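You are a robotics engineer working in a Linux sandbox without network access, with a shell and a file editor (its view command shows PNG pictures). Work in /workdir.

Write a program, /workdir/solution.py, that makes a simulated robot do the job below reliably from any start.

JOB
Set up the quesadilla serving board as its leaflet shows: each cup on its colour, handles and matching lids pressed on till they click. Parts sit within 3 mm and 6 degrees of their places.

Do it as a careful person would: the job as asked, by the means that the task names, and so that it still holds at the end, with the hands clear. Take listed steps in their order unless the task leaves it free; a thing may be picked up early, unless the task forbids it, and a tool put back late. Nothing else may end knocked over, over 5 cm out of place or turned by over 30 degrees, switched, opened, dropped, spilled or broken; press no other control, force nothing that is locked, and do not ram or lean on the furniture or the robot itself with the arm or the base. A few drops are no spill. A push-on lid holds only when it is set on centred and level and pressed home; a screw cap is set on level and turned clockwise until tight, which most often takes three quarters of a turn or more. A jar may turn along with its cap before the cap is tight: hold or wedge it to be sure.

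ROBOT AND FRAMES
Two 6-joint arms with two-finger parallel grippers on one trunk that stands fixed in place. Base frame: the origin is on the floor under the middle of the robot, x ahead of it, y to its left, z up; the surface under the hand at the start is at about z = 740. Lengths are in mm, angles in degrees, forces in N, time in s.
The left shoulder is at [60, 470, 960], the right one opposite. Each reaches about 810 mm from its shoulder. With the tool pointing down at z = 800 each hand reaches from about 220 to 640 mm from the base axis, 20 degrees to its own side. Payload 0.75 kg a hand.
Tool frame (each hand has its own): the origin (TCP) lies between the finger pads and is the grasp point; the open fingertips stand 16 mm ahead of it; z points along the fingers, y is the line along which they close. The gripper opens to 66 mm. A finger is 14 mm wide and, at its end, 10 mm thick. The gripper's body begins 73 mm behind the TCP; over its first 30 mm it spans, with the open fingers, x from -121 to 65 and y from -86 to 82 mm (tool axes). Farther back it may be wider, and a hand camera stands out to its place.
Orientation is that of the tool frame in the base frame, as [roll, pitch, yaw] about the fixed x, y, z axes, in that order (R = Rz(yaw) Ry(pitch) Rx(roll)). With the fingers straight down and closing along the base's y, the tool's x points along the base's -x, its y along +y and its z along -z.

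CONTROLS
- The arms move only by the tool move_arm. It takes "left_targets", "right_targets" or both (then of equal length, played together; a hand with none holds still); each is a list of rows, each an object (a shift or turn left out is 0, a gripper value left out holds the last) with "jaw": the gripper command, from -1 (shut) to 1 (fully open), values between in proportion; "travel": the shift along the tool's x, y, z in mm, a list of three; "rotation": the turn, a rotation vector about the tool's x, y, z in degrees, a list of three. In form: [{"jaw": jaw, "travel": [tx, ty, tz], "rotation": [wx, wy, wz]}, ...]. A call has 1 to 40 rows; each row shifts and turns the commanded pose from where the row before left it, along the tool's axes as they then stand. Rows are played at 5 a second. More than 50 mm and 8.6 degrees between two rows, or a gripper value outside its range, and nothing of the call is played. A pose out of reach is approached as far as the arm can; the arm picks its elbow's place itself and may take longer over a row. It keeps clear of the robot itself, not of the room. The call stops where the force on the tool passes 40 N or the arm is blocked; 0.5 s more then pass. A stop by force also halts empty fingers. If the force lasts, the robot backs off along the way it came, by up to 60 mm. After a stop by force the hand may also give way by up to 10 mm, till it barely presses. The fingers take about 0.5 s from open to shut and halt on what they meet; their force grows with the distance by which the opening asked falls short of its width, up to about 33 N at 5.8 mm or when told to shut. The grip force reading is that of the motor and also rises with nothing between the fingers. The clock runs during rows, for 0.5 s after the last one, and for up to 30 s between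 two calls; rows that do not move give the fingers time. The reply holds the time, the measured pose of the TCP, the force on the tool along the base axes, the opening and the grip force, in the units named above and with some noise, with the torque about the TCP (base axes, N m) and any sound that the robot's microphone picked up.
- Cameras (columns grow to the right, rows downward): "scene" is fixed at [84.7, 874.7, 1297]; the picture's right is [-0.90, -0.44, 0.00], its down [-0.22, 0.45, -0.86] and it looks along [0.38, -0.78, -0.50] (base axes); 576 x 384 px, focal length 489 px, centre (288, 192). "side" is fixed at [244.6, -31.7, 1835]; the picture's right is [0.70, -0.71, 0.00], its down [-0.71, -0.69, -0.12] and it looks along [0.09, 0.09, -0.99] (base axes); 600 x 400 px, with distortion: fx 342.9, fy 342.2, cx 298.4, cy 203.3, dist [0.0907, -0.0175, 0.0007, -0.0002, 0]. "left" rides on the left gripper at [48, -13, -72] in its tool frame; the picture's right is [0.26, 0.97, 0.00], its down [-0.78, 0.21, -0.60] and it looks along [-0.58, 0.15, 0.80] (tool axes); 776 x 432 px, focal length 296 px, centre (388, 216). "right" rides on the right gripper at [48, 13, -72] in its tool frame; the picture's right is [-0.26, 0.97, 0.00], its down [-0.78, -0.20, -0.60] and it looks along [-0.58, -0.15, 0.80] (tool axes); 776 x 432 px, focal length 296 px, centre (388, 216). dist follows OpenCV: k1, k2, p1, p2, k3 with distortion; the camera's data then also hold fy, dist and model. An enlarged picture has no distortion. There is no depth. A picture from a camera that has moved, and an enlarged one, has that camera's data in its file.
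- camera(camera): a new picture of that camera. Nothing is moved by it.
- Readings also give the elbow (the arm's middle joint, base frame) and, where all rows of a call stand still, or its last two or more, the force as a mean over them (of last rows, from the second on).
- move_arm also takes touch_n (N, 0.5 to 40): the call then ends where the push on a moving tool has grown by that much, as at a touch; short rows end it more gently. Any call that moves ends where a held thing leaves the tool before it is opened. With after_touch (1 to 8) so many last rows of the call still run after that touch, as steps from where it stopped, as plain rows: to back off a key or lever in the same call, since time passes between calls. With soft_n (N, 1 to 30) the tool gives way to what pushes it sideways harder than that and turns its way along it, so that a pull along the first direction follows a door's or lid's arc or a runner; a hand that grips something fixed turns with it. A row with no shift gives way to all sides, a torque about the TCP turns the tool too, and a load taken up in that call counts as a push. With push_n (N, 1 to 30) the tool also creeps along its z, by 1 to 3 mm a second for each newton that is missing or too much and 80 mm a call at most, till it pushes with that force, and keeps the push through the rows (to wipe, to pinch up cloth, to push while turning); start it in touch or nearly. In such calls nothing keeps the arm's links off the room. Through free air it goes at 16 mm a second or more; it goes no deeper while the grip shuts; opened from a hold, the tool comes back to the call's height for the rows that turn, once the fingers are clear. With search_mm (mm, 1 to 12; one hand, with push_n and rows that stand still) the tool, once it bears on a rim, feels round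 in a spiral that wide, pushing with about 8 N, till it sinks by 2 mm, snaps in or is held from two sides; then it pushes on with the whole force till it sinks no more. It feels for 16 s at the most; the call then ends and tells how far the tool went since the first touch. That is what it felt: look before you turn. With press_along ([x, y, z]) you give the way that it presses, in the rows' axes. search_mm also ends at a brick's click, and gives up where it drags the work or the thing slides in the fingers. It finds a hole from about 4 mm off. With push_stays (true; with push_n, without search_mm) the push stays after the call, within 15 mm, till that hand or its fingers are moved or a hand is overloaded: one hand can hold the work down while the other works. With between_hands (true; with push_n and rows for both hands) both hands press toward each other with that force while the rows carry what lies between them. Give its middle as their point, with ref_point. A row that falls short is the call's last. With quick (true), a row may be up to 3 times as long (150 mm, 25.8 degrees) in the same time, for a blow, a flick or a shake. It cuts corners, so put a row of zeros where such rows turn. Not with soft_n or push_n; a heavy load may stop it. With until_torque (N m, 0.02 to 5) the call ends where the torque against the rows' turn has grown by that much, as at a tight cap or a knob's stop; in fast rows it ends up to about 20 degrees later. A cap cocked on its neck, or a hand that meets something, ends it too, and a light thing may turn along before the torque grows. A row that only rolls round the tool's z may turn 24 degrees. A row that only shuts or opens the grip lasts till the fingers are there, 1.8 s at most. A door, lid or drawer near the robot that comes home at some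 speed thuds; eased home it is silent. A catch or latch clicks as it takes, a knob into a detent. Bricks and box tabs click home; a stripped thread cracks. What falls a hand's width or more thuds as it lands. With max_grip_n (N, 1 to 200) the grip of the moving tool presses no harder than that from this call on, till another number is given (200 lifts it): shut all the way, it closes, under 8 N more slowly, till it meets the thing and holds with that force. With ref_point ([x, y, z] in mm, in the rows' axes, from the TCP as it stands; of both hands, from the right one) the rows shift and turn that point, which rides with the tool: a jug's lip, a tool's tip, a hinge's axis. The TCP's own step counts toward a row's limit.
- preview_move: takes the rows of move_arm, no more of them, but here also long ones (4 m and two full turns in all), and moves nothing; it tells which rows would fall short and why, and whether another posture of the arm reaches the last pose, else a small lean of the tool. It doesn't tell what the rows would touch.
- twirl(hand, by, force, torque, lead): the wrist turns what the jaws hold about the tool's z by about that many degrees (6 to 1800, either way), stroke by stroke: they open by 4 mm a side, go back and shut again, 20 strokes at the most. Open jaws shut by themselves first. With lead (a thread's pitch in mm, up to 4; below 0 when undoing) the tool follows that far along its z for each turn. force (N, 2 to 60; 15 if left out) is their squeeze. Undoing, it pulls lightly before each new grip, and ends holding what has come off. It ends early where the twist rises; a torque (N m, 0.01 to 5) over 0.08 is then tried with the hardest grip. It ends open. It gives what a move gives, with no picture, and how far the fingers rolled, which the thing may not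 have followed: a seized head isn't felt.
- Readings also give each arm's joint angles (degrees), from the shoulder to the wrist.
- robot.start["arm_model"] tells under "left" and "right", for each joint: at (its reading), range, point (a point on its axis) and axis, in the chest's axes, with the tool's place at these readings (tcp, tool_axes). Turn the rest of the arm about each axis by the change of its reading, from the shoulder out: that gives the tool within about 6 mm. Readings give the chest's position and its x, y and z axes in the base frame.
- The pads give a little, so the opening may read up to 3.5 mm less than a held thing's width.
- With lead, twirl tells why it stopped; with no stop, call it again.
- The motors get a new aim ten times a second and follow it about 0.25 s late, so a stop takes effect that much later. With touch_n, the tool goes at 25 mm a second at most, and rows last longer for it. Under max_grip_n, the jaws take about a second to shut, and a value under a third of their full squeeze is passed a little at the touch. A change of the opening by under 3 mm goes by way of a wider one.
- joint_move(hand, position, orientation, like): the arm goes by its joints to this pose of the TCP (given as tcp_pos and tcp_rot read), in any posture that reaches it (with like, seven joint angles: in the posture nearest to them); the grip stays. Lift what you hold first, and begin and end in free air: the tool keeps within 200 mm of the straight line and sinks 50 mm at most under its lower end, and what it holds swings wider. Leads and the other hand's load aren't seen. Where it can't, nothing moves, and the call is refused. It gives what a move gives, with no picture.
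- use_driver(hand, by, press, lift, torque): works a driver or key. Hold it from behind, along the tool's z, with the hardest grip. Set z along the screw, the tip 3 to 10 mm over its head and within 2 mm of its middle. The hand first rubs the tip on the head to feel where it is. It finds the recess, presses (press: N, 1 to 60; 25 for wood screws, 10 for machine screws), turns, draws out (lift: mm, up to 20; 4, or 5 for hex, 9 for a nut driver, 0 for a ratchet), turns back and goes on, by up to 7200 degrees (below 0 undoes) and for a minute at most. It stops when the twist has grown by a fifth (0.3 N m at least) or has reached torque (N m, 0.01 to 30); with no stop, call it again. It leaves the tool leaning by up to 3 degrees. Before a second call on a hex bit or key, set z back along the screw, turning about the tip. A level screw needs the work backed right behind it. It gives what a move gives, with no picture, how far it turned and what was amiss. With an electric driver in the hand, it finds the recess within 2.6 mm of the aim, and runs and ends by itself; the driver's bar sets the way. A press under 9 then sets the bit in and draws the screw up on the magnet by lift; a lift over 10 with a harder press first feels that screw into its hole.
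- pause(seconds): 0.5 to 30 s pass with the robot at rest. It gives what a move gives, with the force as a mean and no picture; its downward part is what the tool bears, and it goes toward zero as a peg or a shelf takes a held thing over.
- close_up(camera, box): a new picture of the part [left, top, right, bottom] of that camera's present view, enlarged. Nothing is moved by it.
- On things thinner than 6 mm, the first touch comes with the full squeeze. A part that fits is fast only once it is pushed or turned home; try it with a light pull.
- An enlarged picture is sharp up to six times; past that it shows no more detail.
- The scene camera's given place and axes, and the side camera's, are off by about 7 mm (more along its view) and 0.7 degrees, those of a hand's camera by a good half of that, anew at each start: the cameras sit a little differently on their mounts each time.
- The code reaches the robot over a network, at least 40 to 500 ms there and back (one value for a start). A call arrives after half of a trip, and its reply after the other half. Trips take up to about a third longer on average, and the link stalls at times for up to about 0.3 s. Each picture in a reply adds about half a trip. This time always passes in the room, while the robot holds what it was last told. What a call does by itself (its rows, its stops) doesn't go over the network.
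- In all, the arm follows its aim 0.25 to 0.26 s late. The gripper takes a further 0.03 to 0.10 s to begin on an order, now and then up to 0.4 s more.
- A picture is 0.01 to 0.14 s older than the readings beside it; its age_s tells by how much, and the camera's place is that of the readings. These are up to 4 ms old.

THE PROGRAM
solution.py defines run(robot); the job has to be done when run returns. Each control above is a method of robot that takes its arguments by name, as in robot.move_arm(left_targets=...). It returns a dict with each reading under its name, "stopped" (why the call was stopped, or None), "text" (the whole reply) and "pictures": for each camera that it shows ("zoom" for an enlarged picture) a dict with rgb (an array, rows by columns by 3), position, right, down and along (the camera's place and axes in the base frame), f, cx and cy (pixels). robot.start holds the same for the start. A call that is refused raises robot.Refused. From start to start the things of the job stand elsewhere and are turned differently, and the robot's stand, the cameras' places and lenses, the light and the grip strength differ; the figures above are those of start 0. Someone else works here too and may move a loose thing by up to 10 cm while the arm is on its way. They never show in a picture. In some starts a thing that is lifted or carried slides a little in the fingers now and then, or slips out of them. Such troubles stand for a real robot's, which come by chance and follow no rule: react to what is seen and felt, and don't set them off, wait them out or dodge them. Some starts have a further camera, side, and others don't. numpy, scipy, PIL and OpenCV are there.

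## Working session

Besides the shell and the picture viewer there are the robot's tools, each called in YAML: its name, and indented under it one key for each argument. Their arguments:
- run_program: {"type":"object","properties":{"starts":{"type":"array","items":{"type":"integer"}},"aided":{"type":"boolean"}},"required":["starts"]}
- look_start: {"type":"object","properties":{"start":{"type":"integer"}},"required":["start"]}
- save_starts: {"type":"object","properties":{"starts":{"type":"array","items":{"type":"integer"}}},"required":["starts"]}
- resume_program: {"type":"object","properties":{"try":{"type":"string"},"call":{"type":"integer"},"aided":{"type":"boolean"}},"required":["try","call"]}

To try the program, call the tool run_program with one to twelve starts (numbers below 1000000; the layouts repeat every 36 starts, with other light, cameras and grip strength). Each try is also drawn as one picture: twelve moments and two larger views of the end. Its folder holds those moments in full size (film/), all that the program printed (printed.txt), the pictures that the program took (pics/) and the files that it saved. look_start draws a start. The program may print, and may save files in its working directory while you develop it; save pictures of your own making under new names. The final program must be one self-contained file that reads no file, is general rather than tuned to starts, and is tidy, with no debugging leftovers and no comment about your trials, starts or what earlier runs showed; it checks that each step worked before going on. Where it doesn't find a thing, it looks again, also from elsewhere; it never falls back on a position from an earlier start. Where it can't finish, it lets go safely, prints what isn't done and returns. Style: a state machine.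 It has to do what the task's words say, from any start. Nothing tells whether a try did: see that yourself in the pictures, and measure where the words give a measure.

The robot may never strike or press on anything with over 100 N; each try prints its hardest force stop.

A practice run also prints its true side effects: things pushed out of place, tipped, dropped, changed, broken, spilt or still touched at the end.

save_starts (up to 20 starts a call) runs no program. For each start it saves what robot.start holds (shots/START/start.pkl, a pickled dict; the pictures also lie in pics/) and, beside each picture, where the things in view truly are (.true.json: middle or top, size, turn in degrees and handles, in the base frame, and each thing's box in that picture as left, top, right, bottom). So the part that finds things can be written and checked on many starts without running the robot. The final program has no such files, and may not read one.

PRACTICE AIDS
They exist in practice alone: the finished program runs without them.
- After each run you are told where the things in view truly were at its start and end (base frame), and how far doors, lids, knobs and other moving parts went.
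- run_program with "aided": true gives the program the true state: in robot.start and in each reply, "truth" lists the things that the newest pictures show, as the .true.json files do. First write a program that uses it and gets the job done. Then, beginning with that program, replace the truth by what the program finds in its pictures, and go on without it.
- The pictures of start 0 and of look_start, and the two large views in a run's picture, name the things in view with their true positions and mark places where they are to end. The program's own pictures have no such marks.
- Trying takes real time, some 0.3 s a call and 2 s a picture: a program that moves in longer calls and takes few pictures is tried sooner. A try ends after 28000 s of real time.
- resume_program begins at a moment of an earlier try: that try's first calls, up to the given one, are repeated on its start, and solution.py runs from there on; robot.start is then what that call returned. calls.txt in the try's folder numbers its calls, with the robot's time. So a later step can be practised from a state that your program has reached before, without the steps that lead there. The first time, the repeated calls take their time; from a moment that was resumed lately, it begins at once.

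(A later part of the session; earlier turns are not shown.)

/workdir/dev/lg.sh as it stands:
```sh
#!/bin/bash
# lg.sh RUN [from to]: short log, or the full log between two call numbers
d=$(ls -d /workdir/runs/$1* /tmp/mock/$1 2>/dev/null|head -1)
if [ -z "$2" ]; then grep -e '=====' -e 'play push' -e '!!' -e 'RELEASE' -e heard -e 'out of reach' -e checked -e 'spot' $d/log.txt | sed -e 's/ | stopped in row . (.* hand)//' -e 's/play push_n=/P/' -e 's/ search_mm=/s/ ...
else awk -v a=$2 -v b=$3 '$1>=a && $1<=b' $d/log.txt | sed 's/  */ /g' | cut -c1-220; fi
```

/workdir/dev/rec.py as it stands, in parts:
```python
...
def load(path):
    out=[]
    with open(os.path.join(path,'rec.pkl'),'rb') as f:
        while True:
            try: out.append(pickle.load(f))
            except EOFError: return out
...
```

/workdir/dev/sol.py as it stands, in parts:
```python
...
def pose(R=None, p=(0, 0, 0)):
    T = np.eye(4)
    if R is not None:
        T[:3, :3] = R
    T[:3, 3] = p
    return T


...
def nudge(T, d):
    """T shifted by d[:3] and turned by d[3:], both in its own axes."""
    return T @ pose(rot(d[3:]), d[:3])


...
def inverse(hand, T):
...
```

```bash
cd /workdir/runs; for r in 014_start0 015_start2 016_start15 017_start5 018_start1; do echo "#### $r"; awk '/=====/{c=($0~/ cup /); if(c)print; p=0} c&&/-- INSERT/{p=1} c&&p&&!/ fit /{print} /-- CHECK/{p=0} c&&/checked/{print}' $r/log.txt | sed -e 's/  */ /g' -e 's/move [lr] [0-9]* \[[^]]*\]//' -e 's/play //' | grep -v -e '-- CHECK' -e '-- INSERT'| cut -c1-130; done | head -230
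```

```text
#### 014_start0
#### 015_start2
250 ===== red cup from [ 414.1 -403.3 738.7] to [ 54.0 -63.0] right cost 0.0 lean 0 open 66
269  err [2.4 0.7 2.0] 0.9 Fz 0.4 op 50.3 
270  err [-0.9 1.1 0.5] 0.7 Fz 0.9 op 50.3 
271  err [-0.2 -0.3 0.1] 0.6 Fz 0.2 op 50.3 
272  err [ 0.8 -0.5 -0.3] 0.8 Fz 0.4 op 50.3 
273  err [ 0.4 -0.5 1.1] 0.6 Fz 2.0 op 50.3 
273 -- RELEASE height 2.0 off [ 0.7 -0.1]
274 max_grip_n=200.0 [ 318.1 -148.9 795.4] op 61.0 grip 0.1 F [ 0.4 -0.1 2.4] 
275  err [ 0.3 0.3 -0.5] 0.4 Fz -3.9 op 61.0 
276  err [-2.1 -2.2 0.2] 0.5 Fz -2.7 op 61.0 
277  err [-3.0 -2.7 -3.1] 0.1 Fz -2.8 op 66.1 
278 checked red cup [ 0.3 -0.2 -0.3 -0.0 0.0 135.0] ok
278 ===== white cup from [ 696.3 -348.5 740.6] to [54.0 0.0] right cost 2.4 lean 32 open 66
294  err [0.6 0.3 0.4] 0.3 Fz 1.0 op 51.8 
295  err [0.6 1.1 2.6] 0.3 Fz 4.7 op 51.8 
296  err [-0.2 0.5 -0.1] 0.3 Fz 1.4 op 51.8 
296 -- RELEASE height 0.9 off [-0.0 0.6]
297 max_grip_n=200.0 [ 379.9 -149.9 792.2] op 60.2 grip 0.1 F [2.1 0.8 2.0] 
298  err [ 0.1 -0.6 -0.4] 0.3 Fz -2.5 op 60.2 
299  err [-0.2 -0.4 0.4] 0.3 Fz -3.5 op 60.2 
300  err [-3.2 0.1 -0.4] 0.4 Fz -3.7 op 66.3 
301 checked white cup [ 0.0 0.3 0.2 -0.0 0.0 -120.0] ok
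301 ===== green cup from [ 495.8 -519.7 739.3] to [54.0 63.0] right cost 0.0 lean 0 open 66
317  err [ 0.0 -0.4 -1.3] 0.2 Fz 0.5 op 50.5 
318  err [-0.1 -0.4 1.1] 0.3 Fz 1.3 op 50.5 
319  err [-0.2 -0.4 1.1] 0.3 Fz 0.4 op 50.5 
319 -- RELEASE height 2.1 off [-0.2 -0.3]
320 max_grip_n=200.0 [ 443.0 -146.1 795.0] op 60.9 grip 0.0 F [-1.9 -0.8 1.1] 
321  err [-0.6 -1.0 1.6] 0.2 Fz -2.7 op 60.9 
322  err [0.5 3.2 5.3] 0.6 Fz -3.5 op 60.9 
323  err [-1.0 0.2 0.9] 0.3 Fz -3.6 op 65.7 
324 checked green cup [ 0.3 -0.3 -0.2 -0.0 -0.0 135.0] ok
#### 016_start15
261 ===== red cup from [ 607.4 -125.1 739.5] to [ 54.0 -63.0] right cost 1.6 lean 24 open 66
280  err [ 0.7 0.0 -1.2] 0.5 Fz 1.4 op 51.1 
281  err [1.0 0.5 0.4] 0.4 Fz 2.5 op 51.1 
282  err [1.6 1.0 2.5] 0.5 Fz 3.0 op 51.1 
283  err [1.6 0.0 0.6] 0.5 Fz 2.1 op 51.1 
284  err [ 1.5 -0.1 0.1] 0.7 Fz 2.2 op 51.1 
285  err [ 1.0 -0.4 -0.5] 0.6 Fz 1.8 op 51.1 
285 -- RELEASE height 0.3 off [ 1.1 -0.2]
286 max_grip_n=200.0 [343.5 -27.7 791.9] op 60.3 grip 0.2 F [ 0.4 -0.3 -0.5] 
287  err [-4.5 -0.9 1.1] 0.2 Fz -3.0 op 60.3 
288  err [-1.5 0.2 1.5] 0.3 Fz -3.4 op 60.3 
289  err [-1.3 2.1 3.3] 0.6 Fz -1.8 op 66.1 
290 checked red cup [ 0.4 -0.5 -0.4 -0.0 -0.0 105.0] ok
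290 ===== white cup from [ 473.5 -189.8 740.4] to [54.0 0.0] right cost 0.1 lean 8 open 66
306  err [ 1.0 -1.4 -0.9] 0.4 Fz 1.6 op 50.7 
307  err [-0.6 -0.6 -0.5] 0.5 Fz 1.7 op 50.7 
308  err [ 0.1 -0.4 1.0] 0.4 Fz 1.5 op 50.7 
309  err [ 0.1 -0.4 -0.4] 0.4 Fz 1.8 op 50.7 
309 -- RELEASE height 0.6 off [-0.1 -0.6]
310 max_grip_n=200.0 [406.5 -24.9 793.5] op 60.4 grip 0.1 F [-3.1 -3.1 0.0] 
311  err [-1.0 -0.5 3.4] 0.8 Fz -3.9 op 60.4 
312  err [0.1 1.9 6.4] 0.1 Fz -3.4 op 60.4 
313  err [0.6 2.5 5.8] 0.1 Fz -2.6 op 65.7 
314 checked white cup [ 0.3 -0.4 0.2 -0.0 -0.0 135.0] ok
314 ===== green cup from [ 377.5 -347.3 739.4] to [54.0 63.0] right cost 0.9 lean 16 open 66
330  err [4.4 4.6 9.4] 0.5 Fz -3.9 op 51.1 
331  err [ 4.8 4.6 10.0] 0.6 Fz -2.6 op 51.1 
332  err [ 3.9 5.2 11.3] 0.4 Fz -3.0 op 51.1 
333  err [3.0 4.1 9.9] 0.4 Fz -3.3 op 51.1 
334  err [2.9 2.7 4.9] 0.4 Fz 2.6 op 51.1 
335  err [0.4 0.8 1.6] 0.8 Fz 8.6 op 51.1 
336  err [-0.0 1.4 3.9] 0.5 Fz -3.3 op 51.1 
337  err [-0.1 2.1 5.7] 0.5 Fz -4.0 op 51.1 
338  err [0.1 2.4 5.8] 0.3 Fz -4.1 op 51.1 
339 push_n=3 [474.2 -16.5 800.6] op 51.1 grip 17.2 F [1.7 2.5 1.6] 
340 push_n=6 search_mm=3.0 [474.8 -16.7 793.8] op 51.2 grip 17.1 F [6.5 6.6 8.0] the right went: [-0.5, -1.2, -6.2]
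340 -- RELEASE height 1.2 off [7.5 9.2]
341 max_grip_n=200.0 [474.7 -16.7 793.9] op 60.0 grip 0.1 F [-0.1 0.6 0.0] 
342  err [-3.3 -4.0 0.9] 1.0 Fz -2.2 op 60.0 
343  err [-1.3 -1.4 -0.6] 1.1 Fz -3.1 op 60.0 
344  err [-1.9 -1.0 0.7] 1.1 Fz -1.3 op 65.7 
345 checked green cup [ 0.7 -1.4 0.1 0.0 0.0 135.0] ok
#### 017_start5
254 ===== red cup from [ 414.5 -263.2 738.8] to [ 54.0 -63.0] right cost 0.2 lean 8 open 66
276  err [-0.2 -0.3 0.1] 0.2 Fz 1.3 op 51.3 
277  err [-0.4 -0.6 -0.9] 0.3 Fz 0.5 op 51.3 
278  err [-0.2 -0.5 -1.0] 0.3 Fz 1.4 op 51.3 
278 -- RELEASE height -0.0 off [-0.2 -0.6]
279 max_grip_n=200.0 [334.3 25.3 791.8] op 60.4 grip 0.1 F [-0.7 -2.2 -0.3] 
280  err [-0.7 -2.7 -0.4] 0.8 Fz -3.1 op 60.4 
281  err [0.4 2.6 1.7] 0.4 Fz -3.4 op 60.4 
282  err [-0.5 1.1 0.8] 0.2 Fz -0.6 op 66.0 
283 checked red cup [ 1.2 -0.4 -0.5 -0.4 0.2 150.0] ok
283 ===== white cup from [556.7 -53.1 739.5] to [54.0 0.0] right cost 1.6 lean 24 open 66
299  err [-2.1 -1.8 -3.5] 0.8 Fz 1.1 op 50.9 
300  err [-0.7 -0.7 -1.2] 0.8 Fz 0.7 op 50.9 
301  err [ 0.1 -0.1 1.0] 0.7 Fz 1.0 op 50.9 
302  err [ 0.3 0.2 -0.5] 0.9 Fz 1.7 op 50.9 
302 -- RELEASE height 0.5 off [-0.0 -0.3]
303 max_grip_n=200.0 [397.2 26.0 795.7] op 60.7 grip 0.0 F [-2.3 -3.4 1.5] 
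304  err [0.3 0.2 2.8] 0.6 Fz -3.5 op 60.7 
305  err [2.1 2.7 6.0] 0.1 Fz -2.8 op 60.7 
306  err [0.6 3.6 9.6] 0.3 Fz -1.5 op 65.9 
307 checked white cup [ 0.7 -0.5 0.6 0.0 -0.3 120.0] ok
307 ===== green cup from [ 349.1 -176.2 738.8] to [54.0 63.0] right cost 1.5 lean 24 open 66
323  err [-1.4 -0.2 -3.3] 0.4 Fz 1.7 op 51.0 
324  err [-0.4 -1.4 -1.7] 0.6 Fz 1.5 op 51.0 
325  err [ 0.7 -0.0 0.2] 0.5 Fz 0.9 op 51.0 
326  err [1.3 0.8 2.5] 0.2 Fz 0.8 op 51.0 
327  err [ 0.1 -0.5 0.7] 0.2 Fz 1.3 op 51.0 
327 -- RELEASE height 1.7 off [ 0.1 -0.6]
328 max_grip_n=200.0 [459.4 24.9 794.8] op 60.1 grip 0.0 F [-5.3 -7.1 -0.2] 
329  err [-0.6 -2.6 -0.5] 0.9 Fz -2.5 op 60.1 
330  err [0.4 1.6 2.7] 0.3 Fz -3.8 op 60.1 
331  err [-1.7 3.9 3.6] 0.3 Fz -0.9 op 65.7 
332 checked green cup [ 0.4 -0.2 -1.0 -0.8 1.0 135.0] ok
#### 018_start1
293 ===== red cup from [ 467.0 -400.0 739.8] to [ 54.0 -63.0] right cost 0.0 lean 0 open 66
314  err [ 0.1 1.6 -0.7] 0.1 Fz 0.3 op 50.3 
315  err [-0.8 -0.6 -3.1] 0.2 Fz 0.4 op 50.3 
316  err [-0.2 -1.5 2.1] 0.2 Fz 1.8 op 50.3 
317  err [ 0.5 -0.8 3.5] 0.3 Fz 3.3 op 50.3 
318  err [ 0.5 -0.0 -0.8] 0.3 Fz 2.6 op 50.3 
318 -- RELEASE height 0.2 off [0.7 0.1]
319 max_grip_n=200.0 [ 330.6 -128.1 795.1] op 60.1 grip 0.0 F [-1.9 -1.6 -0.2] 
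320  err [-1.3 -2.3 -2.1] 0.6 Fz -3.4 op 60.1 
321  err [ 0.9 0.7 -1.6] 0.3 Fz -3.1 op 60.1 
322  err [0.3 1.3 0.6] 0.2 Fz -2.6 op 65.9 
323 checked red cup [ 0.6 0.1 -0.9 -0.1 -0.3 135.0] ok
323 ===== white cup from [589.5 -98.8 740.0] to [54.0 0.0] right cost 1.9 lean 24 open 66
336 ===== white cup from [ 565.3 -181.6 739.5] to [54.0 0.0] right cost 0.4 lean 8 open 66
352  err [ 0.0 0.5 -0.3] 0.2 Fz 1.7 op 51.5 
353  err [-0.6 -0.1 0.3] 0.3 Fz 1.9 op 51.5 
354  err [-0.5 -0.3 0.2] 0.2 Fz 0.9 op 51.5 
354 -- RELEASE height 1.2 off [-0.5 -0.3]
355 max_grip_n=200.0 [ 393.3 -124.1 795.0] op 60.0 grip 0.1 F [2.8 2.7 0.0] 
356  err [-0.8 0.5 0.5] 0.2 Fz -3.1 op 60.0 
357  err [ 0.3 -0.7 -0.1] 0.3 Fz -2.8 op 60.0 
358  err [-0.3 -0.1 -0.7] 0.2 Fz -2.4 op 66.0 
359 checked white cup [ 0.2 -0.4 -0.0 0.4 -0.0 135.0] ok
359 ===== green cup from [ 453.2 -308.8 738.8] to [54.0 63.0] right cost 0.0 lean 0 open 66
375  err [ 1.0 -0.2 -0.6] 0.2 Fz 0.4 op 50.3 
376  err [-0.1 0.5 1.1] 0.2 Fz 2.4 op 50.3 
377  err [0.2 0.1 0.9] 0.3 Fz 1.8 op 50.3 
377 -- RELEASE height 1.9 off [0.4 0.2]
378 max_grip_n=200.0 [ 457.8 -117.3 794.3] op 60.0 grip 0.1 F [1.8 1.3 1.3] 
379  err [-1.4 -0.2 1.0] 0.4 Fz -3.3 op 60.0 
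380  err [0.6 0.4 1.6] 0.2 Fz -4.2 op 60.0 
381  err [0.5 0.0 1.7] 0.1 Fz -3.3 op 66.0 
382 checked green cup [ -0.0 -0.2 -1.2 -0.0 0.3 120.0] okawk: fatal: cannot open file `014_start0/log.txt' for reading: No such file or directory
```

```bash
cd /workdir/dev; bash lg.sh 016_start15 314 346; bash lg.sh 018_start9 385 425
```

```text
314 fit 101 board sup 0.64 seen 318 share 0.52 d [-0.3 0.1 0.2 0.1 -0.0 0.0] at [404.4 27.9 764.2]
314 fit 102 white cup sup 0.83 seen 131 share 1.00 d [-0.5 0.1 0.2 0.0 0.0 0.0] at [404.7 -26.5 755.5]
314 checked white cup [ 0.3 -0.4 0.2 -0.0 -0.0 135.0] ok
314 ===== green cup from [ 377.5 -347.3 739.4] to [54.0 63.0] right cost 0.9 lean 16 open 66
315 move r 12 [ 381.0 -359.9 846.1] err [2.8 1.3 2.3] 0.3 Fz 2.5 op 65.7 
316 fit 103 green cup sup 0.85 seen 129 share 1.00 d [-0.3 1.2 0.5 0.0 0.0 0.0] at [ 377.2 -346.0 740.5]
317 move r 3 [ 378.3 -350.2 810.3] err [2.3 0.3 2.9] 0.3 Fz 3.3 op 65.7 
318 fit 104 green cup sup 0.79 seen 129 share 1.00 d [ 0.1 -0.3 0.5 0.0 0.0 0.0] at [ 377.3 -346.3 740.5]
318 -- GRASP
319 move r 4 [ 377.7 -347.8 798.7] err [0.2 0.5 1.9] 0.4 Fz 3.5 op 65.7 
320 move r 3 [ 377.1 -345.7 784.0] err [-1.0 -0.1 0.8] 0.4 Fz 2.4 op 65.7 
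321 move r 3 [ 377.1 -345.7 779.0] err [-0.2 0.3 -0.6] 0.5 Fz 2.5 op 65.7 
322 play max_grip_n=20 [ 377.4 -345.3 777.6] op 51.1 grip 17.0 F [-3.3 -1.2 1.1] 
323 move r 3 [ 377.4 -345.3 785.6] err [ 0.5 -0.3 -1.5] 0.3 Fz -4.3 op 51.1 
324 move r 5 [ 377.4 -345.3 822.6] err [-3.0 -0.5 -2.4] 0.4 Fz -4.2 op 51.1 
324 -- ALIGN
325 move r 18 [468.8 -24.5 848.4] err [-4.1 -0.3 -4.8] 0.6 Fz 2.7 op 51.1 
326 fit 105 green cup sup 0.69 seen 117 share 0.90 d [ 0.1 -0.2 0.8 -0.0 0.1 0.0] at [464.1 -25.4 806.4]
326 fit 106 green cup sup 0.68 seen 118 share 0.91 d [-0.4 -0.1 1.2 -0.0 0.5 -0.0] at [463.7 -25.8 806.8]
326 fit 107 board sup 0.78 seen 134 share 0.24 d [-0.5 0.7 0.6 0.0 0.0 -0.1] at [405.0 28.4 764.6]
327 move r 4 [469.2 -24.2 812.8] err [-2.4 -2.6 -7.6] 1.3 Fz 0.1 op 51.1 
328 fit 108 green cup sup 0.70 seen 119 share 0.92 d [-0.5 0.0 0.4 0.2 0.2 0.0] at [465.5 -28.3 769.0]
328 fit 109 green cup sup 0.71 seen 119 share 0.92 d [-1.0 0.1 0.8 0.2 0.7 0.0] at [465.1 -28.6 769.4]
328 fit 110 board sup 0.71 seen 76 share 0.14 d [ 0.6 -0.6 0.8 0.0 0.0 0.1] at [404.5 27.7 764.8]
329 move r 3 [468.9 -24.3 807.6] err [-1.0 -1.6 -3.9] 1.5 Fz 0.7 op 51.1 
329 -- INSERT
330 move r 3 [468.9 -24.3 804.6] err [4.4 4.6 9.4] 0.5 Fz -3.9 op 51.1 
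331 move r 5 [468.9 -24.3 804.6] err [ 4.8 4.6 10.0] 0.6 Fz -2.6 op 51.1 
332 move r 5 [468.9 -24.3 804.6] err [ 3.9 5.2 11.3] 0.4 Fz -3.0 op 51.1 
333 move r 6 [468.9 -24.3 804.6] err [3.0 4.1 9.9] 0.4 Fz -3.3 op 51.1 
334 move r 8 [468.9 -24.3 796.6] err [2.9 2.7 4.9] 0.4 Fz 2.6 op 51.1 
335 move r 4 [468.9 -24.3 793.6] err [0.4 0.8 1.6] 0.8 Fz 8.6 op 51.1 
336 move r 2 [468.9 -24.3 793.6] err [-0.0 1.4 3.9] 0.5 Fz -3.3 op 51.1 
337 move r 2 [468.9 -24.3 793.6] err [-0.1 2.1 5.7] 0.5 Fz -4.0 op 51.1 
338 move r 3 [468.9 -24.3 793.6] err [0.1 2.4 5.8] 0.3 Fz -4.1 op 51.1 
339 play push_n=3 [474.2 -16.5 800.6] op 51.1 grip 17.2 F [1.7 2.5 1.6] 
340 play push_n=6 search_mm=3.0 [474.8 -16.7 793.8] op 51.2 grip 17.1 F [6.5 6.6 8.0] the right went: [-0.5, -1.2, -6.2]
340 -- RELEASE height 1.2 off [7.5 9.2]
341 play max_grip_n=200.0 [474.7 -16.7 793.9] op 60.0 grip 0.1 F [-0.1 0.6 0.0] 
342 move r 3 [474.7 -16.7 801.9] err [-3.3 -4.0 0.9] 1.0 Fz -2.2 op 60.0 
343 move r 4 [474.7 -16.7 825.9] err [-1.3 -1.4 -0.6] 1.1 Fz -3.1 op 60.0 
344 move r 3 [463.2 -28.9 861.0] err [-1.9 -1.0 0.7] 1.1 Fz -1.3 op 65.7 
344 -- CHECK
345 fit 111 board sup 0.69 seen 199 share 0.34 d [-0.4 -0.3 0.5 0.0 -0.0 -0.1] at [404.2 28.1 764.5]
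345 fit 112 green cup sup 0.48 seen 129 share 1.00 d [-1.5 0.5 0.1 0.0 0.0 0.0] at [466.5 -25.7 755.7]
345 checked green cup [ 0.7 -1.4 0.1 0.0 0.0 135.0] ok
345 ===== red lid from [ 542.3 -374.0 739.9] to [ 54.0 -63.0] right cost 0.0 lean 0 open 34
346 move r 1 [461.0 -29.7 865.8] err [-2.5 -2.1 -0.4] 1.0 Fz -3.0 op 65.7 
385 move r 3 [ 390.7 -213.8 777.7] err [-1.6 0.1 -0.6] 0.4 Fz 2.6 op 65.9 
386 play max_grip_n=20 [ 389.6 -213.4 777.8] op 50.7 grip 19.0 F [-2.5 -2.1 2.3] 
387 move r 3 [ 389.6 -213.4 785.8] err [-2.9 -1.1 -3.3] 1.0 Fz -4.8 op 50.7 
388 move r 5 [ 389.6 -213.4 822.8] err [ 1.1 0.1 -2.1] 0.5 Fz -4.5 op 50.7 
388 -- ALIGN
389 move r 16 [485.0 -3.3 873.7] err [ 2.1 0.1 -2.4] 0.3 Fz 1.7 op 50.7 
390 fit 132 green cup sup 0.70 seen 115 share 0.91 d [-0.3 -0.2 -0.4 -0.2 0.3 -0.0] at [487.0 -3.2 833.1]
390 fit 133 green cup sup 0.71 seen 115 share 0.91 d [-0.4 -0.2 -0.4 -0.2 0.4 -0.0] at [486.9 -3.3 833.1]
390 fit 134 board sup 0.67 seen 153 share 0.27 d [ 0.7 3.1 0.7 -0.0 0.1 -0.3] at [425.6 50.5 764.7]
391 move r 8 [488.0 -4.2 814.0] err [ 1.0 -1.7 -1.2] 0.5 Fz 1.2 op 50.7 
392 fit 135 green cup sup 0.70 seen 115 share 0.91 d [-0.2 -0.2 0.1 -0.3 0.1 -0.0] at [489.2 -6.2 774.4]
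392 fit 136 green cup sup 0.70 seen 115 share 0.91 d [-0.3 -0.2 0.2 -0.2 0.2 -0.0] at [489.1 -6.3 774.4]
392 fit 137 board sup 0.70 seen 77 share 0.14 d [-0.2 0.5 0.8 -0.1 0.1 -0.5] at [426.1 50.7 764.8]
393 move r 2 [488.1 -4.4 808.9] err [-0.7 -1.1 -4.6] 0.7 Fz 1.4 op 50.7 
393 -- INSERT
394 move r 2 [488.1 -4.4 805.9] err [-2.1 -0.3 -3.5] 0.9 Fz -0.4 op 50.7 
395 move r 2 [488.1 -4.4 802.0] err [-0.6 -0.7 -1.3] 1.1 Fz 0.9 op 50.7 
396 move r 2 [488.1 -4.4 797.9] err [1.5 0.4 1.5] 0.9 Fz 0.4 op 50.7 
397 move r 2 [488.1 -4.4 794.9] err [1.8 1.0 3.2] 0.7 Fz 0.5 op 50.7 
398 move r 2 [488.1 -4.4 794.9] err [-0.2 3.0 6.9] 0.4 Fz -3.1 op 50.7 
399 move r 4 [488.1 -4.4 794.9] err [1.7 0.8 6.8] 0.2 Fz -2.5 op 50.7 
400 move r 3 [488.1 -4.4 794.9] err [2.2 0.9 7.4] 0.3 Fz -1.3 op 50.7 
401 play push_n=3 [494.2 1.1 801.5] op 50.7 grip 18.7 F [-3.3 -4.5 3.2] 
401 !! INSERT: the green cup does not go down into its place
401 -- RECOVER
403 move r 3 [494.3 1.2 809.5] err [1.1 0.9 4.7] 0.6 Fz -3.7 op 50.7 
404 move r 5 [494.3 1.2 841.5] err [1.3 0.2 7.6] 1.1 Fz -4.3 op 50.7 
404 -- ALIGN
405 move r 2 [495.7 1.5 887.4] err [-0.8 -0.0 6.7] 1.3 Fz -4.8 op 50.7 
407 move r 4 [488.1 -4.4 874.0] err [-2.2 1.0 -2.2] 0.4 Fz 2.0 op 50.7 
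408 fit 138 green cup sup 0.71 seen 115 share 0.91 d [-0.0 -0.2 -0.0 -0.2 0.1 0.0] at [485.8 -3.5 833.4]
408 fit 139 green cup sup 0.71 seen 115 share 0.91 d [-0.0 -0.2 -0.0 -0.2 0.1 0.0] at [485.8 -3.5 833.4]
408 fit 140 board sup 0.67 seen 156 share 0.27 d [ 0.5 -0.3 0.4 -0.0 0.1 0.4] at [425.8 50.2 764.4]
409 move r 8 [488.1 -4.5 813.6] err [-0.3 -1.3 -2.5] 0.4 Fz 0.1 op 50.7 
410 fit 141 green cup sup 0.70 seen 115 share 0.91 d [-0.1 -0.2 0.1 -0.2 0.0 -0.0] at [487.5 -6.4 772.8]
410 fit 142 green cup sup 0.70 seen 115 share 0.91 d [-0.2 -0.2 0.1 -0.2 0.1 0.0] at [487.5 -6.4 772.8]
410 fit 143 board sup 0.70 seen 78 share 0.14 d [-0.3 -0.1 0.1 -0.1 0.1 -0.5] at [425.7 50.5 764.1]
411 move r 2 [487.7 -4.7 808.1] err [-1.3 -0.7 -2.5] 0.5 Fz 0.8 op 50.7 
411 -- INSERT
412 move r 2 [487.7 -4.7 805.1] err [-1.2 -2.0 -1.6] 0.7 Fz -0.3 op 50.7 
413 move r 2 [487.7 -4.7 803.2] err [-0.3 -1.3 -1.9] 1.0 Fz 0.9 op 50.7 
414 move r 3 [487.7 -4.7 801.0] err [ 0.1 -0.3 -0.6] 1.2 Fz 0.7 op 50.7 
415 move r 2 [487.7 -4.7 797.1] err [0.9 0.9 3.5] 0.7 Fz 1.3 op 50.7 
416 move r 3 [487.7 -4.7 794.1] err [1.1 1.1 3.5] 0.6 Fz 0.7 op 50.7 
417 move r 2 [487.7 -4.7 794.1] err [ 0.1 0.1 -0.9] 0.5 Fz 1.2 op 50.7 
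417 -- RELEASE height 0.1 off [-0.1 -0.2]
418 play max_grip_n=200.0 [487.0 -4.8 791.8] op 60.6 grip 0.1 F [1.3 1.1 0.8] 
419 move r 3 [487.0 -4.8 799.8] err [-0.3 -0.2 1.4] 0.7 Fz -3.5 op 60.6 
420 move r 4 [487.0 -4.8 823.8] err [1.5 1.4 5.1] 0.3 Fz -3.7 op 60.6 
421 move r 3 [472.5 -19.0 857.5] err [0.5 1.3 5.6] 0.3 Fz -3.2 op 65.9 
421 -- CHECK
422 fit 144 board sup 0.68 seen 202 share 0.35 d [ 0.5 -0.6 1.0 -0.1 0.1 0.6] at [425.1 50.0 765.0]
422 fit 145 green cup sup 0.79 seen 129 share 1.00 d [ 0.3 0.0 -1.3 0.7 0.2 -0.0] at [487.7 -4.5 754.6]
422 checked green cup [ -0.2 0.2 -1.3 0.1 0.9 135.0] ok
422 ===== red lid from [ 577.9 -322.3 739.5] to [ 54.0 -63.0] right cost 0.1 lean 8 open 34
423 move r 12 [ 573.1 -323.5 837.4] err [ 3.0 -0.4 1.5] 0.3 Fz 2.0 op 65.9 
424 fit 146 red lid sup 0.94 seen 97 share 1.00 d [-0.6 1.0 -0.3 -0.0 0.0 -0.0] at [ 577.3 -321.3 739.7]
425 move r 3 [ 576.8 -321.4 799.9] err [0.4 1.7 2.7] 0.3 Fz 2.8 op 65.9 
```

```bash
cd /workdir/dev; cat > cmdlog.py <<'EOF'
"commanded against reached joint angles, from a run's record"
import sys, rec, numpy as np, sol as S
from scipy.spatial.transform import Rotation
def trace(path):
    calls=[c for c in rec.load(path) if not isinstance(c[2],str)]; cmd={h:None for h in S.HANDS}; out=[]
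    rd=lambda r,h:S.pose(Rotation.from_euler('xyz',r[h+'_tcp_rot'],degrees=True).as_matrix(),r[h+'_tcp_pos'])
    for n,(name,k,r) in enumerate(calls):
        if name=='joint_move': cmd[k['hand']]=S.pose(Rotation.from_euler('xyz',k['orientation'],degrees=True).as_matrix(),k['position'])
        if name=='move_arm':
            h='left' if 'left_targets' in k else 'right'; qs=[]
            if r['stopped'] or 'push_n' in k or 'touch_n' in k or 'out of reach' in r['text']: cmd={g:None for g in S.HANDS}; continue
            if cmd[h] is None: continue
            for row in k[h+'_targets']:
                cmd[h]=S.nudge(cmd[h],np.r_[row.get('travel',[0,0,0]),row.get('rotation',[0,0,0])]); qs.append(S.inverse(h,cmd[h]))
            out.append(dict(n=n,h=h,qs=np.array(qs),q=S.inverse(h,rd(r,h)),q0=S.inverse(h,rd(calls[n-1][2],h)),F=np.array(r[h+'_contact_force']),T=rd(r,h),C=cmd[h],op=r[h+'_opening'],t=r['time_s'],jaw=any('jaw' in x for x in k[h+'_targets'])))
    return out
if __name__=='__main__':
    np.set_printoptions(suppress=True,precision=2,linewidth=220,floatmode='fixed')
    for x in trace('/workdir/runs/'+sys.argv[1]):
        if int(sys.argv[2])<=x['n']<=int(sys.argv[3]): print(x['n'],len(x['qs']),'q',x['q'][:3],'cmd-q',x['qs'][-1]-x['q'],'dq',(x['q']-x['q0'])[:3],'F',x['F'].round(0))
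EOF
python cmdlog.py 016_start15 322 338; echo; python cmdlog.py 018_start9 386 400;echo; python cmdlog.py 018_start9 408 421; echo;  python cmdlog.py 018_start9 269 284; echo; python cmdlog.py 018_start9 327 337
```

```text
Traceback (most recent call last):
  File "/workdir/dev/cmdlog.py", line 19, in <module>
    for x in trace('/workdir/runs/'+sys.argv[1]):
             ~~~~~^^^^^^^^^^^^^^^^^^^^^^^^^^^^^^
  File "/workdir/dev/cmdlog.py", line 15, in trace
    out.append(dict(n=n,h=h,qs=np.array(qs),q=S.inverse(h,rd(r,h)),q0=S.inverse(h,rd(calls[n-1][2],h)),F=np.array(r[h+'_contact_force']),T=rd(r,h),C=cmd[h],op=r[h+'_opening'],t=r['time_s'],jaw=any('jaw' in x for x in k[h+'_targets'])))
                                                                                  ~~^^^^^^^^^^^^^^^^^
  File "/workdir/dev/cmdlog.py", line 6, in <lambda>
    rd=lambda r,h:S.pose(Rotation.from_euler('xyz',r[h+'_tcp_rot'],degrees=True).as_matrix(),r[h+'_tcp_pos'])
                                                   ~^^^^^^^^^^^^^^
KeyError: 'left_tcp_rot'
Traceback (most recent call last):
  File "/workdir/dev/cmdlog.py", line 19, in <module>
    for x in trace('/workdir/runs/'+sys.argv[1]):
             ~~~~~^^^^^^^^^^^^^^^^^^^^^^^^^^^^^^
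  File "/workdir/dev/cmdlog.py", line 15, in trace
    out.append(dict(n=n,h=h,qs=np.array(qs),q=S.inverse(h,rd(r,h)),q0=S.inverse(h,rd(calls[n-1][2],h)),F=np.array(r[h+'_contact_force']),T=rd(r,h),C=cmd[h],op=r[h+'_opening'],t=r['time_s'],jaw=any('jaw' in x for x in k[h+'_targets'])))
                                                                                  ~~^^^^^^^^^^^^^^^^^
  File "/workdir/dev/cmdlog.py", line 6, in <lambda>
    rd=lambda r,h:S.pose(Rotation.from_euler('xyz',r[h+'_tcp_rot'],degrees=True).as_matrix(),r[h+'_tcp_pos'])
                                                   ~^^^^^^^^^^^^^^
KeyError: 'left_tcp_rot'
Traceback (most recent call last):
  File "/workdir/dev/cmdlog.py", line 19, in <module>
    for x in trace('/workdir/runs/'+sys.argv[1]):
             ~~~~~^^^^^^^^^^^^^^^^^^^^^^^^^^^^^^
  File "/workdir/dev/cmdlog.py", line 15, in trace
    out.append(dict(n=n,h=h,qs=np.array(qs),q=S.inverse(h,rd(r,h)),q0=S.inverse(h,rd(calls[n-1][2],h)),F=np.array(r[h+'_contact_force']),T=rd(r,h),C=cmd[h],op=r[h+'_opening'],t=r['time_s'],jaw=any('jaw' in x for x in k[h+'_targets'])))
                                                                                  ~~^^^^^^^^^^^^^^^^^
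  File "/workdir/dev/cmdlog.py", line 6, in <lambda>
    rd=lambda r,h:S.pose(Rotation.from_euler('xyz',r[h+'_tcp_rot'],degrees=True).as_matrix(),r[h+'_tcp_pos'])
                                                   ~^^^^^^^^^^^^^^
KeyError: 'left_tcp_rot'
Traceback (most recent call last):
  File "/workdir/dev/cmdlog.py", line 19, in <module>
    for x in trace('/workdir/runs/'+sys.argv[1]):
             ~~~~~^^^^^^^^^^^^^^^^^^^^^^^^^^^^^^
  File "/workdir/dev/cmdlog.py", line 15, in trace
    out.append(dict(n=n,h=h,qs=np.array(qs),q=S.inverse(h,rd(r,h)),q0=S.inverse(h,rd(calls[n-1][2],h)),F=np.array(r[h+'_contact_force']),T=rd(r,h),C=cmd[h],op=r[h+'_opening'],t=r['time_s'],jaw=any('jaw' in x for x in k[h+'_targets'])))
                                                                                  ~~^^^^^^^^^^^^^^^^^
  File "/workdir/dev/cmdlog.py", line 6, in <lambda>
    rd=lambda r,h:S.pose(Rotation.from_euler('xyz',r[h+'_tcp_rot'],degrees=True).as_matrix(),r[h+'_tcp_pos'])
                                                   ~^^^^^^^^^^^^^^
KeyError: 'left_tcp_rot'
Traceback (most recent call last):
  File "/workdir/dev/cmdlog.py", line 19, in <module>
    for x in trace('/workdir/runs/'+sys.argv[1]):
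             ~~~~~^^^^^^^^^^^^^^^^^^^^^^^^^^^^^^
  File "/workdir/dev/cmdlog.py", line 15, in trace
    out.append(dict(n=n,h=h,qs=np.array(qs),q=S.inverse(h,rd(r,h)),q0=S.inverse(h,rd(calls[n-1][2],h)),F=np.array(r[h+'_contact_force']),T=rd(r,h),C=cmd[h],op=r[h+'_opening'],t=r['time_s'],jaw=any('jaw' in x for x in k[h+'_targets'])))
                                                                                  ~~^^^^^^^^^^^^^^^^^
  File "/workdir/dev/cmdlog.py", line 6, in <lambda>
    rd=lambda r,h:S.pose(Rotation.from_euler('xyz',r[h+'_tcp_rot'],degrees=True).as_matrix(),r[h+'_tcp_pos'])
                                                   ~^^^^^^^^^^^^^^
KeyError: 'left_tcp_rot'
```

```bash
cd /workdir/dev; sed -i "s/q0=S.inverse(h,rd(calls\[n-1\]\[2\],h))/q0=S.inverse(h,rd(next(c[2] for c in calls[n-1::-1] if h+'_tcp_rot' in c[2]),h))/" cmdlog.py
python cmdlog.py 016_start15 322 338; echo; python cmdlog.py 018_start9 386 400;echo; python cmdlog.py 018_start9 408 421; echo;  python cmdlog.py 018_start9 269 284; echo; python cmdlog.py 018_start9 327 337
```

```text
386 3 q [ 26.91 -49.02  98.88] cmd-q [-0.00 -0.91 -0.22  0.21 -0.23  0.00] dq [ 0.01 -0.04 -0.14] F [-2.00 -2.00  2.00]
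387 4 q [ 26.93 -49.68  98.79] cmd-q [ 0.13 -2.74  0.08  0.22 -0.34  0.22] dq [ 0.01 -0.66 -0.09] F [-0.00  0.00 -5.00]
388 6 q [ 26.88 -54.66  97.77] cmd-q [ 0.15 -2.48 -0.72 -0.08  0.19  0.68] dq [-0.05 -4.98 -1.02] F [-1.00 -0.00 -4.00]
389 18 q [ 47.99 -32.33  45.42] cmd-q [ 0.20 -0.62  0.07 -0.19 -0.35  0.47] dq [ 21.12  22.33 -52.35] F [2.00 2.00 2.00]
391 9 q [ 47.68 -28.24  49.31] cmd-q [-0.02 -0.46 -0.26 -0.02 -0.27  0.53] dq [-0.31  4.09  3.88] F [2.00 1.00 1.00]
393 3 q [ 47.85 -27.50  49.51] cmd-q [ 0.26 -0.76 -0.42 -0.18 -0.10  0.50] dq [0.17 0.74 0.21] F [-3.00 -3.00  1.00]
394 3 q [ 48.07 -27.27  49.40] cmd-q [ 0.06 -0.79 -0.66  0.14 -0.05  0.17] dq [ 0.21  0.23 -0.11] F [-2.00 -2.00 -0.00]
395 3 q [ 47.88 -26.78  48.67] cmd-q [-0.14 -0.91 -0.33  0.20 -0.54 -0.11] dq [-0.19  0.49 -0.73] F [-5.00 -4.00  1.00]
396 3 q [ 47.76 -26.27  47.99] cmd-q [-0.03 -0.99  0.19 -0.02 -0.76 -0.00] dq [-0.12  0.51 -0.68] F [-2.00 -0.00  0.00]
397 3 q [ 47.78 -26.10  47.98] cmd-q [ 0.29 -0.99  0.66 -0.36 -1.03  0.41] dq [ 0.02  0.17 -0.01] F [1.00 0.00 0.00]
398 3 q [ 48.23 -26.83  48.86] cmd-q [-0.13 -3.31  0.27  0.55 -0.68 -0.34] dq [ 0.45 -0.73  0.88] F [ 6.00  7.00 -3.00]
399 5 q [ 47.79 -27.04  49.39] cmd-q [-0.13 -3.01  0.34  0.19 -0.74 -0.20] dq [-0.44 -0.22  0.53] F [ 6.00  6.00 -2.00]
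400 4 q [ 47.78 -27.06  49.34] cmd-q [-0.07 -2.95  0.65  0.23 -1.01 -0.27] dq [-0.01 -0.02 -0.05] F [ 5.00  6.00 -1.00]

409 9 q [ 47.70 -28.36  49.90] cmd-q [-0.15 -0.60 -0.22  0.05 -0.17  0.05] dq [-0.39  4.60  3.27] F [2.00 3.00 0.00]
411 3 q [ 48.01 -27.88  50.02] cmd-q [-0.04 -0.65 -0.38  0.23 -0.13 -0.14] dq [0.31 0.48 0.12] F [-4.00 -5.00  1.00]
412 3 q [ 47.79 -27.78  50.21] cmd-q [-0.15 -0.42 -0.90 -0.06  0.00 -0.07] dq [-0.23  0.10  0.19] F [-4.00 -4.00 -0.00]
413 3 q [ 47.88 -27.13  49.30] cmd-q [ 0.08 -0.68 -0.57  0.06 -0.41  0.09] dq [ 0.09  0.65 -0.91] F [-4.00 -6.00  1.00]
414 4 q [ 47.90 -26.69  48.55] cmd-q [ 0.10 -0.87 -0.12 -0.07 -0.87  0.11] dq [ 0.02  0.45 -0.75] F [-2.00 -2.00  1.00]
415 3 q [ 47.91 -26.70  48.67] cmd-q [ 0.09 -0.52 -0.18 -0.10 -0.64  0.06] dq [ 0.01 -0.01  0.12] F [-1.00  0.00  1.00]
416 4 q [ 47.90 -26.40  48.71] cmd-q [ 0.09 -0.53  0.23 -0.09 -0.94  0.07] dq [-0.01  0.30  0.04] F [ 0.00 -0.00  1.00]
417 3 q [ 47.91 -26.37  49.61] cmd-q [ 0.08 -0.58 -0.18 -0.08 -0.38  0.05] dq [0.00 0.03 0.89] F [2.00 3.00 1.00]
418 3 q [ 47.95 -26.30  49.73] cmd-q [-0.02 -1.06 -0.41 -0.00 -0.03 -0.01] dq [0.04 0.07 0.12] F [1.00 1.00 1.00]
419 4 q [ 47.97 -26.86  48.69] cmd-q [ 0.07 -3.35 -0.09 -0.08 -0.36  0.12] dq [ 0.02 -0.56 -1.04] F [-0.00 -2.00 -4.00]
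420 5 q [ 47.97 -29.28  48.05] cmd-q [ 0.06 -2.96 -0.98  0.05  0.40 -0.09] dq [ 0.01 -2.42 -0.64] F [-1.00 -2.00 -4.00]
421 5 q [ 48.18 -36.71  55.32] cmd-q [-0.02 -2.66 -0.52  0.14 -0.08 -0.05] dq [ 0.21 -7.43  7.28] F [-1.00 -1.00 -3.00]

269 6 q [ 37.32 -42.41  71.12] cmd-q [-0.01 -2.55 -1.26  0.17  0.65 -0.08] dq [ 0.09 -4.06 -0.38] F [ 0.00 -0.00 -5.00]
270 14 q [ 56.62 -38.63  53.38] cmd-q [ 0.32 -0.42  0.05 -0.14 -0.35  0.12] dq [ 19.30   3.78 -17.74] F [2.00 2.00 2.00]
272 9 q [ 56.92 -34.00  56.64] cmd-q [ 0.09 -0.47  0.27 -0.04 -0.53  0.26] dq [0.29 4.63 3.26] F [1.00 2.00 1.00]
274 3 q [ 56.93 -33.78  57.29] cmd-q [ 0.01 -0.21 -0.27 -0.03 -0.01  0.24] dq [0.01 0.22 0.65] F [1.00 2.00 1.00]
275 3 q [ 56.89 -33.24  57.43] cmd-q [-0.04 -0.43 -0.36 -0.25  0.02  0.14] dq [-0.03  0.54  0.14] F [-2.00 -4.00 -0.00]
276 3 q [ 56.89 -32.91  57.33] cmd-q [-0.07 -0.04 -0.33 -0.23 -0.61  0.10] dq [-0.00  0.33 -0.10] F [-4.00 -4.00  5.00]
277 4 q [ 56.88 -32.63  57.23] cmd-q [-0.10  0.28 -0.42 -0.14 -0.33  0.03] dq [-0.01  0.28 -0.11] F [-3.00 -4.00  5.00]
278 3 q [ 56.84 -32.40  57.12] cmd-q [-0.08  0.17 -0.07 -0.15 -0.37  0.06] dq [-0.04  0.23 -0.11] F [-2.00 -2.00  6.00]
279 3 q [ 56.85 -32.36  57.22] cmd-q [-0.08  0.03  0.31 -0.18 -0.32  0.18] dq [0.01 0.05 0.10] F [2.00 5.00 5.00]
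280 3 q [ 56.83 -32.57  57.79] cmd-q [-0.06  0.01  0.39 -0.10  0.63  0.17] dq [-0.02 -0.21  0.57] F [ 5.00 10.00  9.00]
281 3 q [ 56.82 -32.55  57.82] cmd-q [ 0.04 -0.99 -0.36 -0.01  0.05  0.05] dq [-0.01  0.01  0.03] F [3.00 4.00 1.00]
282 4 q [ 56.84 -33.52  58.95] cmd-q [-0.10 -2.96  0.25  0.06 -0.20 -0.11] dq [ 0.02 -0.96  1.13] F [ 4.00  5.00 -3.00]
283 5 q [ 56.80 -35.71  58.06] cmd-q [-0.04 -2.39 -1.39 -0.17  0.61  0.03] dq [-0.05 -2.19 -0.88] F [ 1.00  0.00 -4.00]
284 5 q [ 56.80 -39.66  58.01] cmd-q [-0.11 -2.74 -0.60  0.11  0.35 -0.09] dq [ 0.00 -3.95 -0.05] F [ 1.00  2.00 -3.00]

327 10 q [ 56.76 -38.25  52.35] cmd-q [ 0.13  0.06 -0.98 -0.13  0.34  0.16] dq [ 1.49 -4.27  0.85] F [1.00 1.00 2.00]
329 9 q [ 56.52 -31.75  52.58] cmd-q [-0.08 -0.22 -0.55  0.06  0.16 -0.02] dq [-0.24  6.50  0.23] F [-0.00  1.00  1.00]
331 4 q [ 56.42 -30.67  52.42] cmd-q [ 0.00 -0.46 -0.84 -0.13  0.04  0.23] dq [-0.10  1.09 -0.16] F [-5.00 -6.00  0.00]
332 4 q [ 56.44 -30.04  51.45] cmd-q [ 0.31 -0.51 -0.82 -0.39 -0.32  0.20] dq [ 0.02  0.63 -0.97] F [-5.00 -8.00  1.00]
333 4 q [ 56.71 -29.28  50.82] cmd-q [ 0.08 -0.53 -0.23  0.07 -0.76 -0.12] dq [ 0.26  0.76 -0.62] F [0.00 0.00 8.00]
334 4 q [ 56.56 -29.27  51.44] cmd-q [-0.11 -0.33 -0.42  0.06 -0.90 -0.14] dq [-0.15  0.02  0.61] F [-2.00 -4.00 11.00]
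335 4 q [ 56.54 -29.03  50.95] cmd-q [-0.10 -0.40 -0.04 -0.03 -1.52 -0.04] dq [-0.02  0.24 -0.48] F [-11.00 -14.00   8.00]
336 4 q [ 56.56 -29.57  51.27] cmd-q [-0.16 -2.62 -0.48 -0.12 -0.41 -0.16] dq [ 0.02 -0.54  0.32] F [ 4.00  6.00 -1.00]
337 4 q [ 56.55 -29.81  51.76] cmd-q [-0.14 -2.63  0.25 -0.11 -0.90 -0.16] dq [-0.01 -0.24  0.49] F [2.00 6.00 2.00]
```

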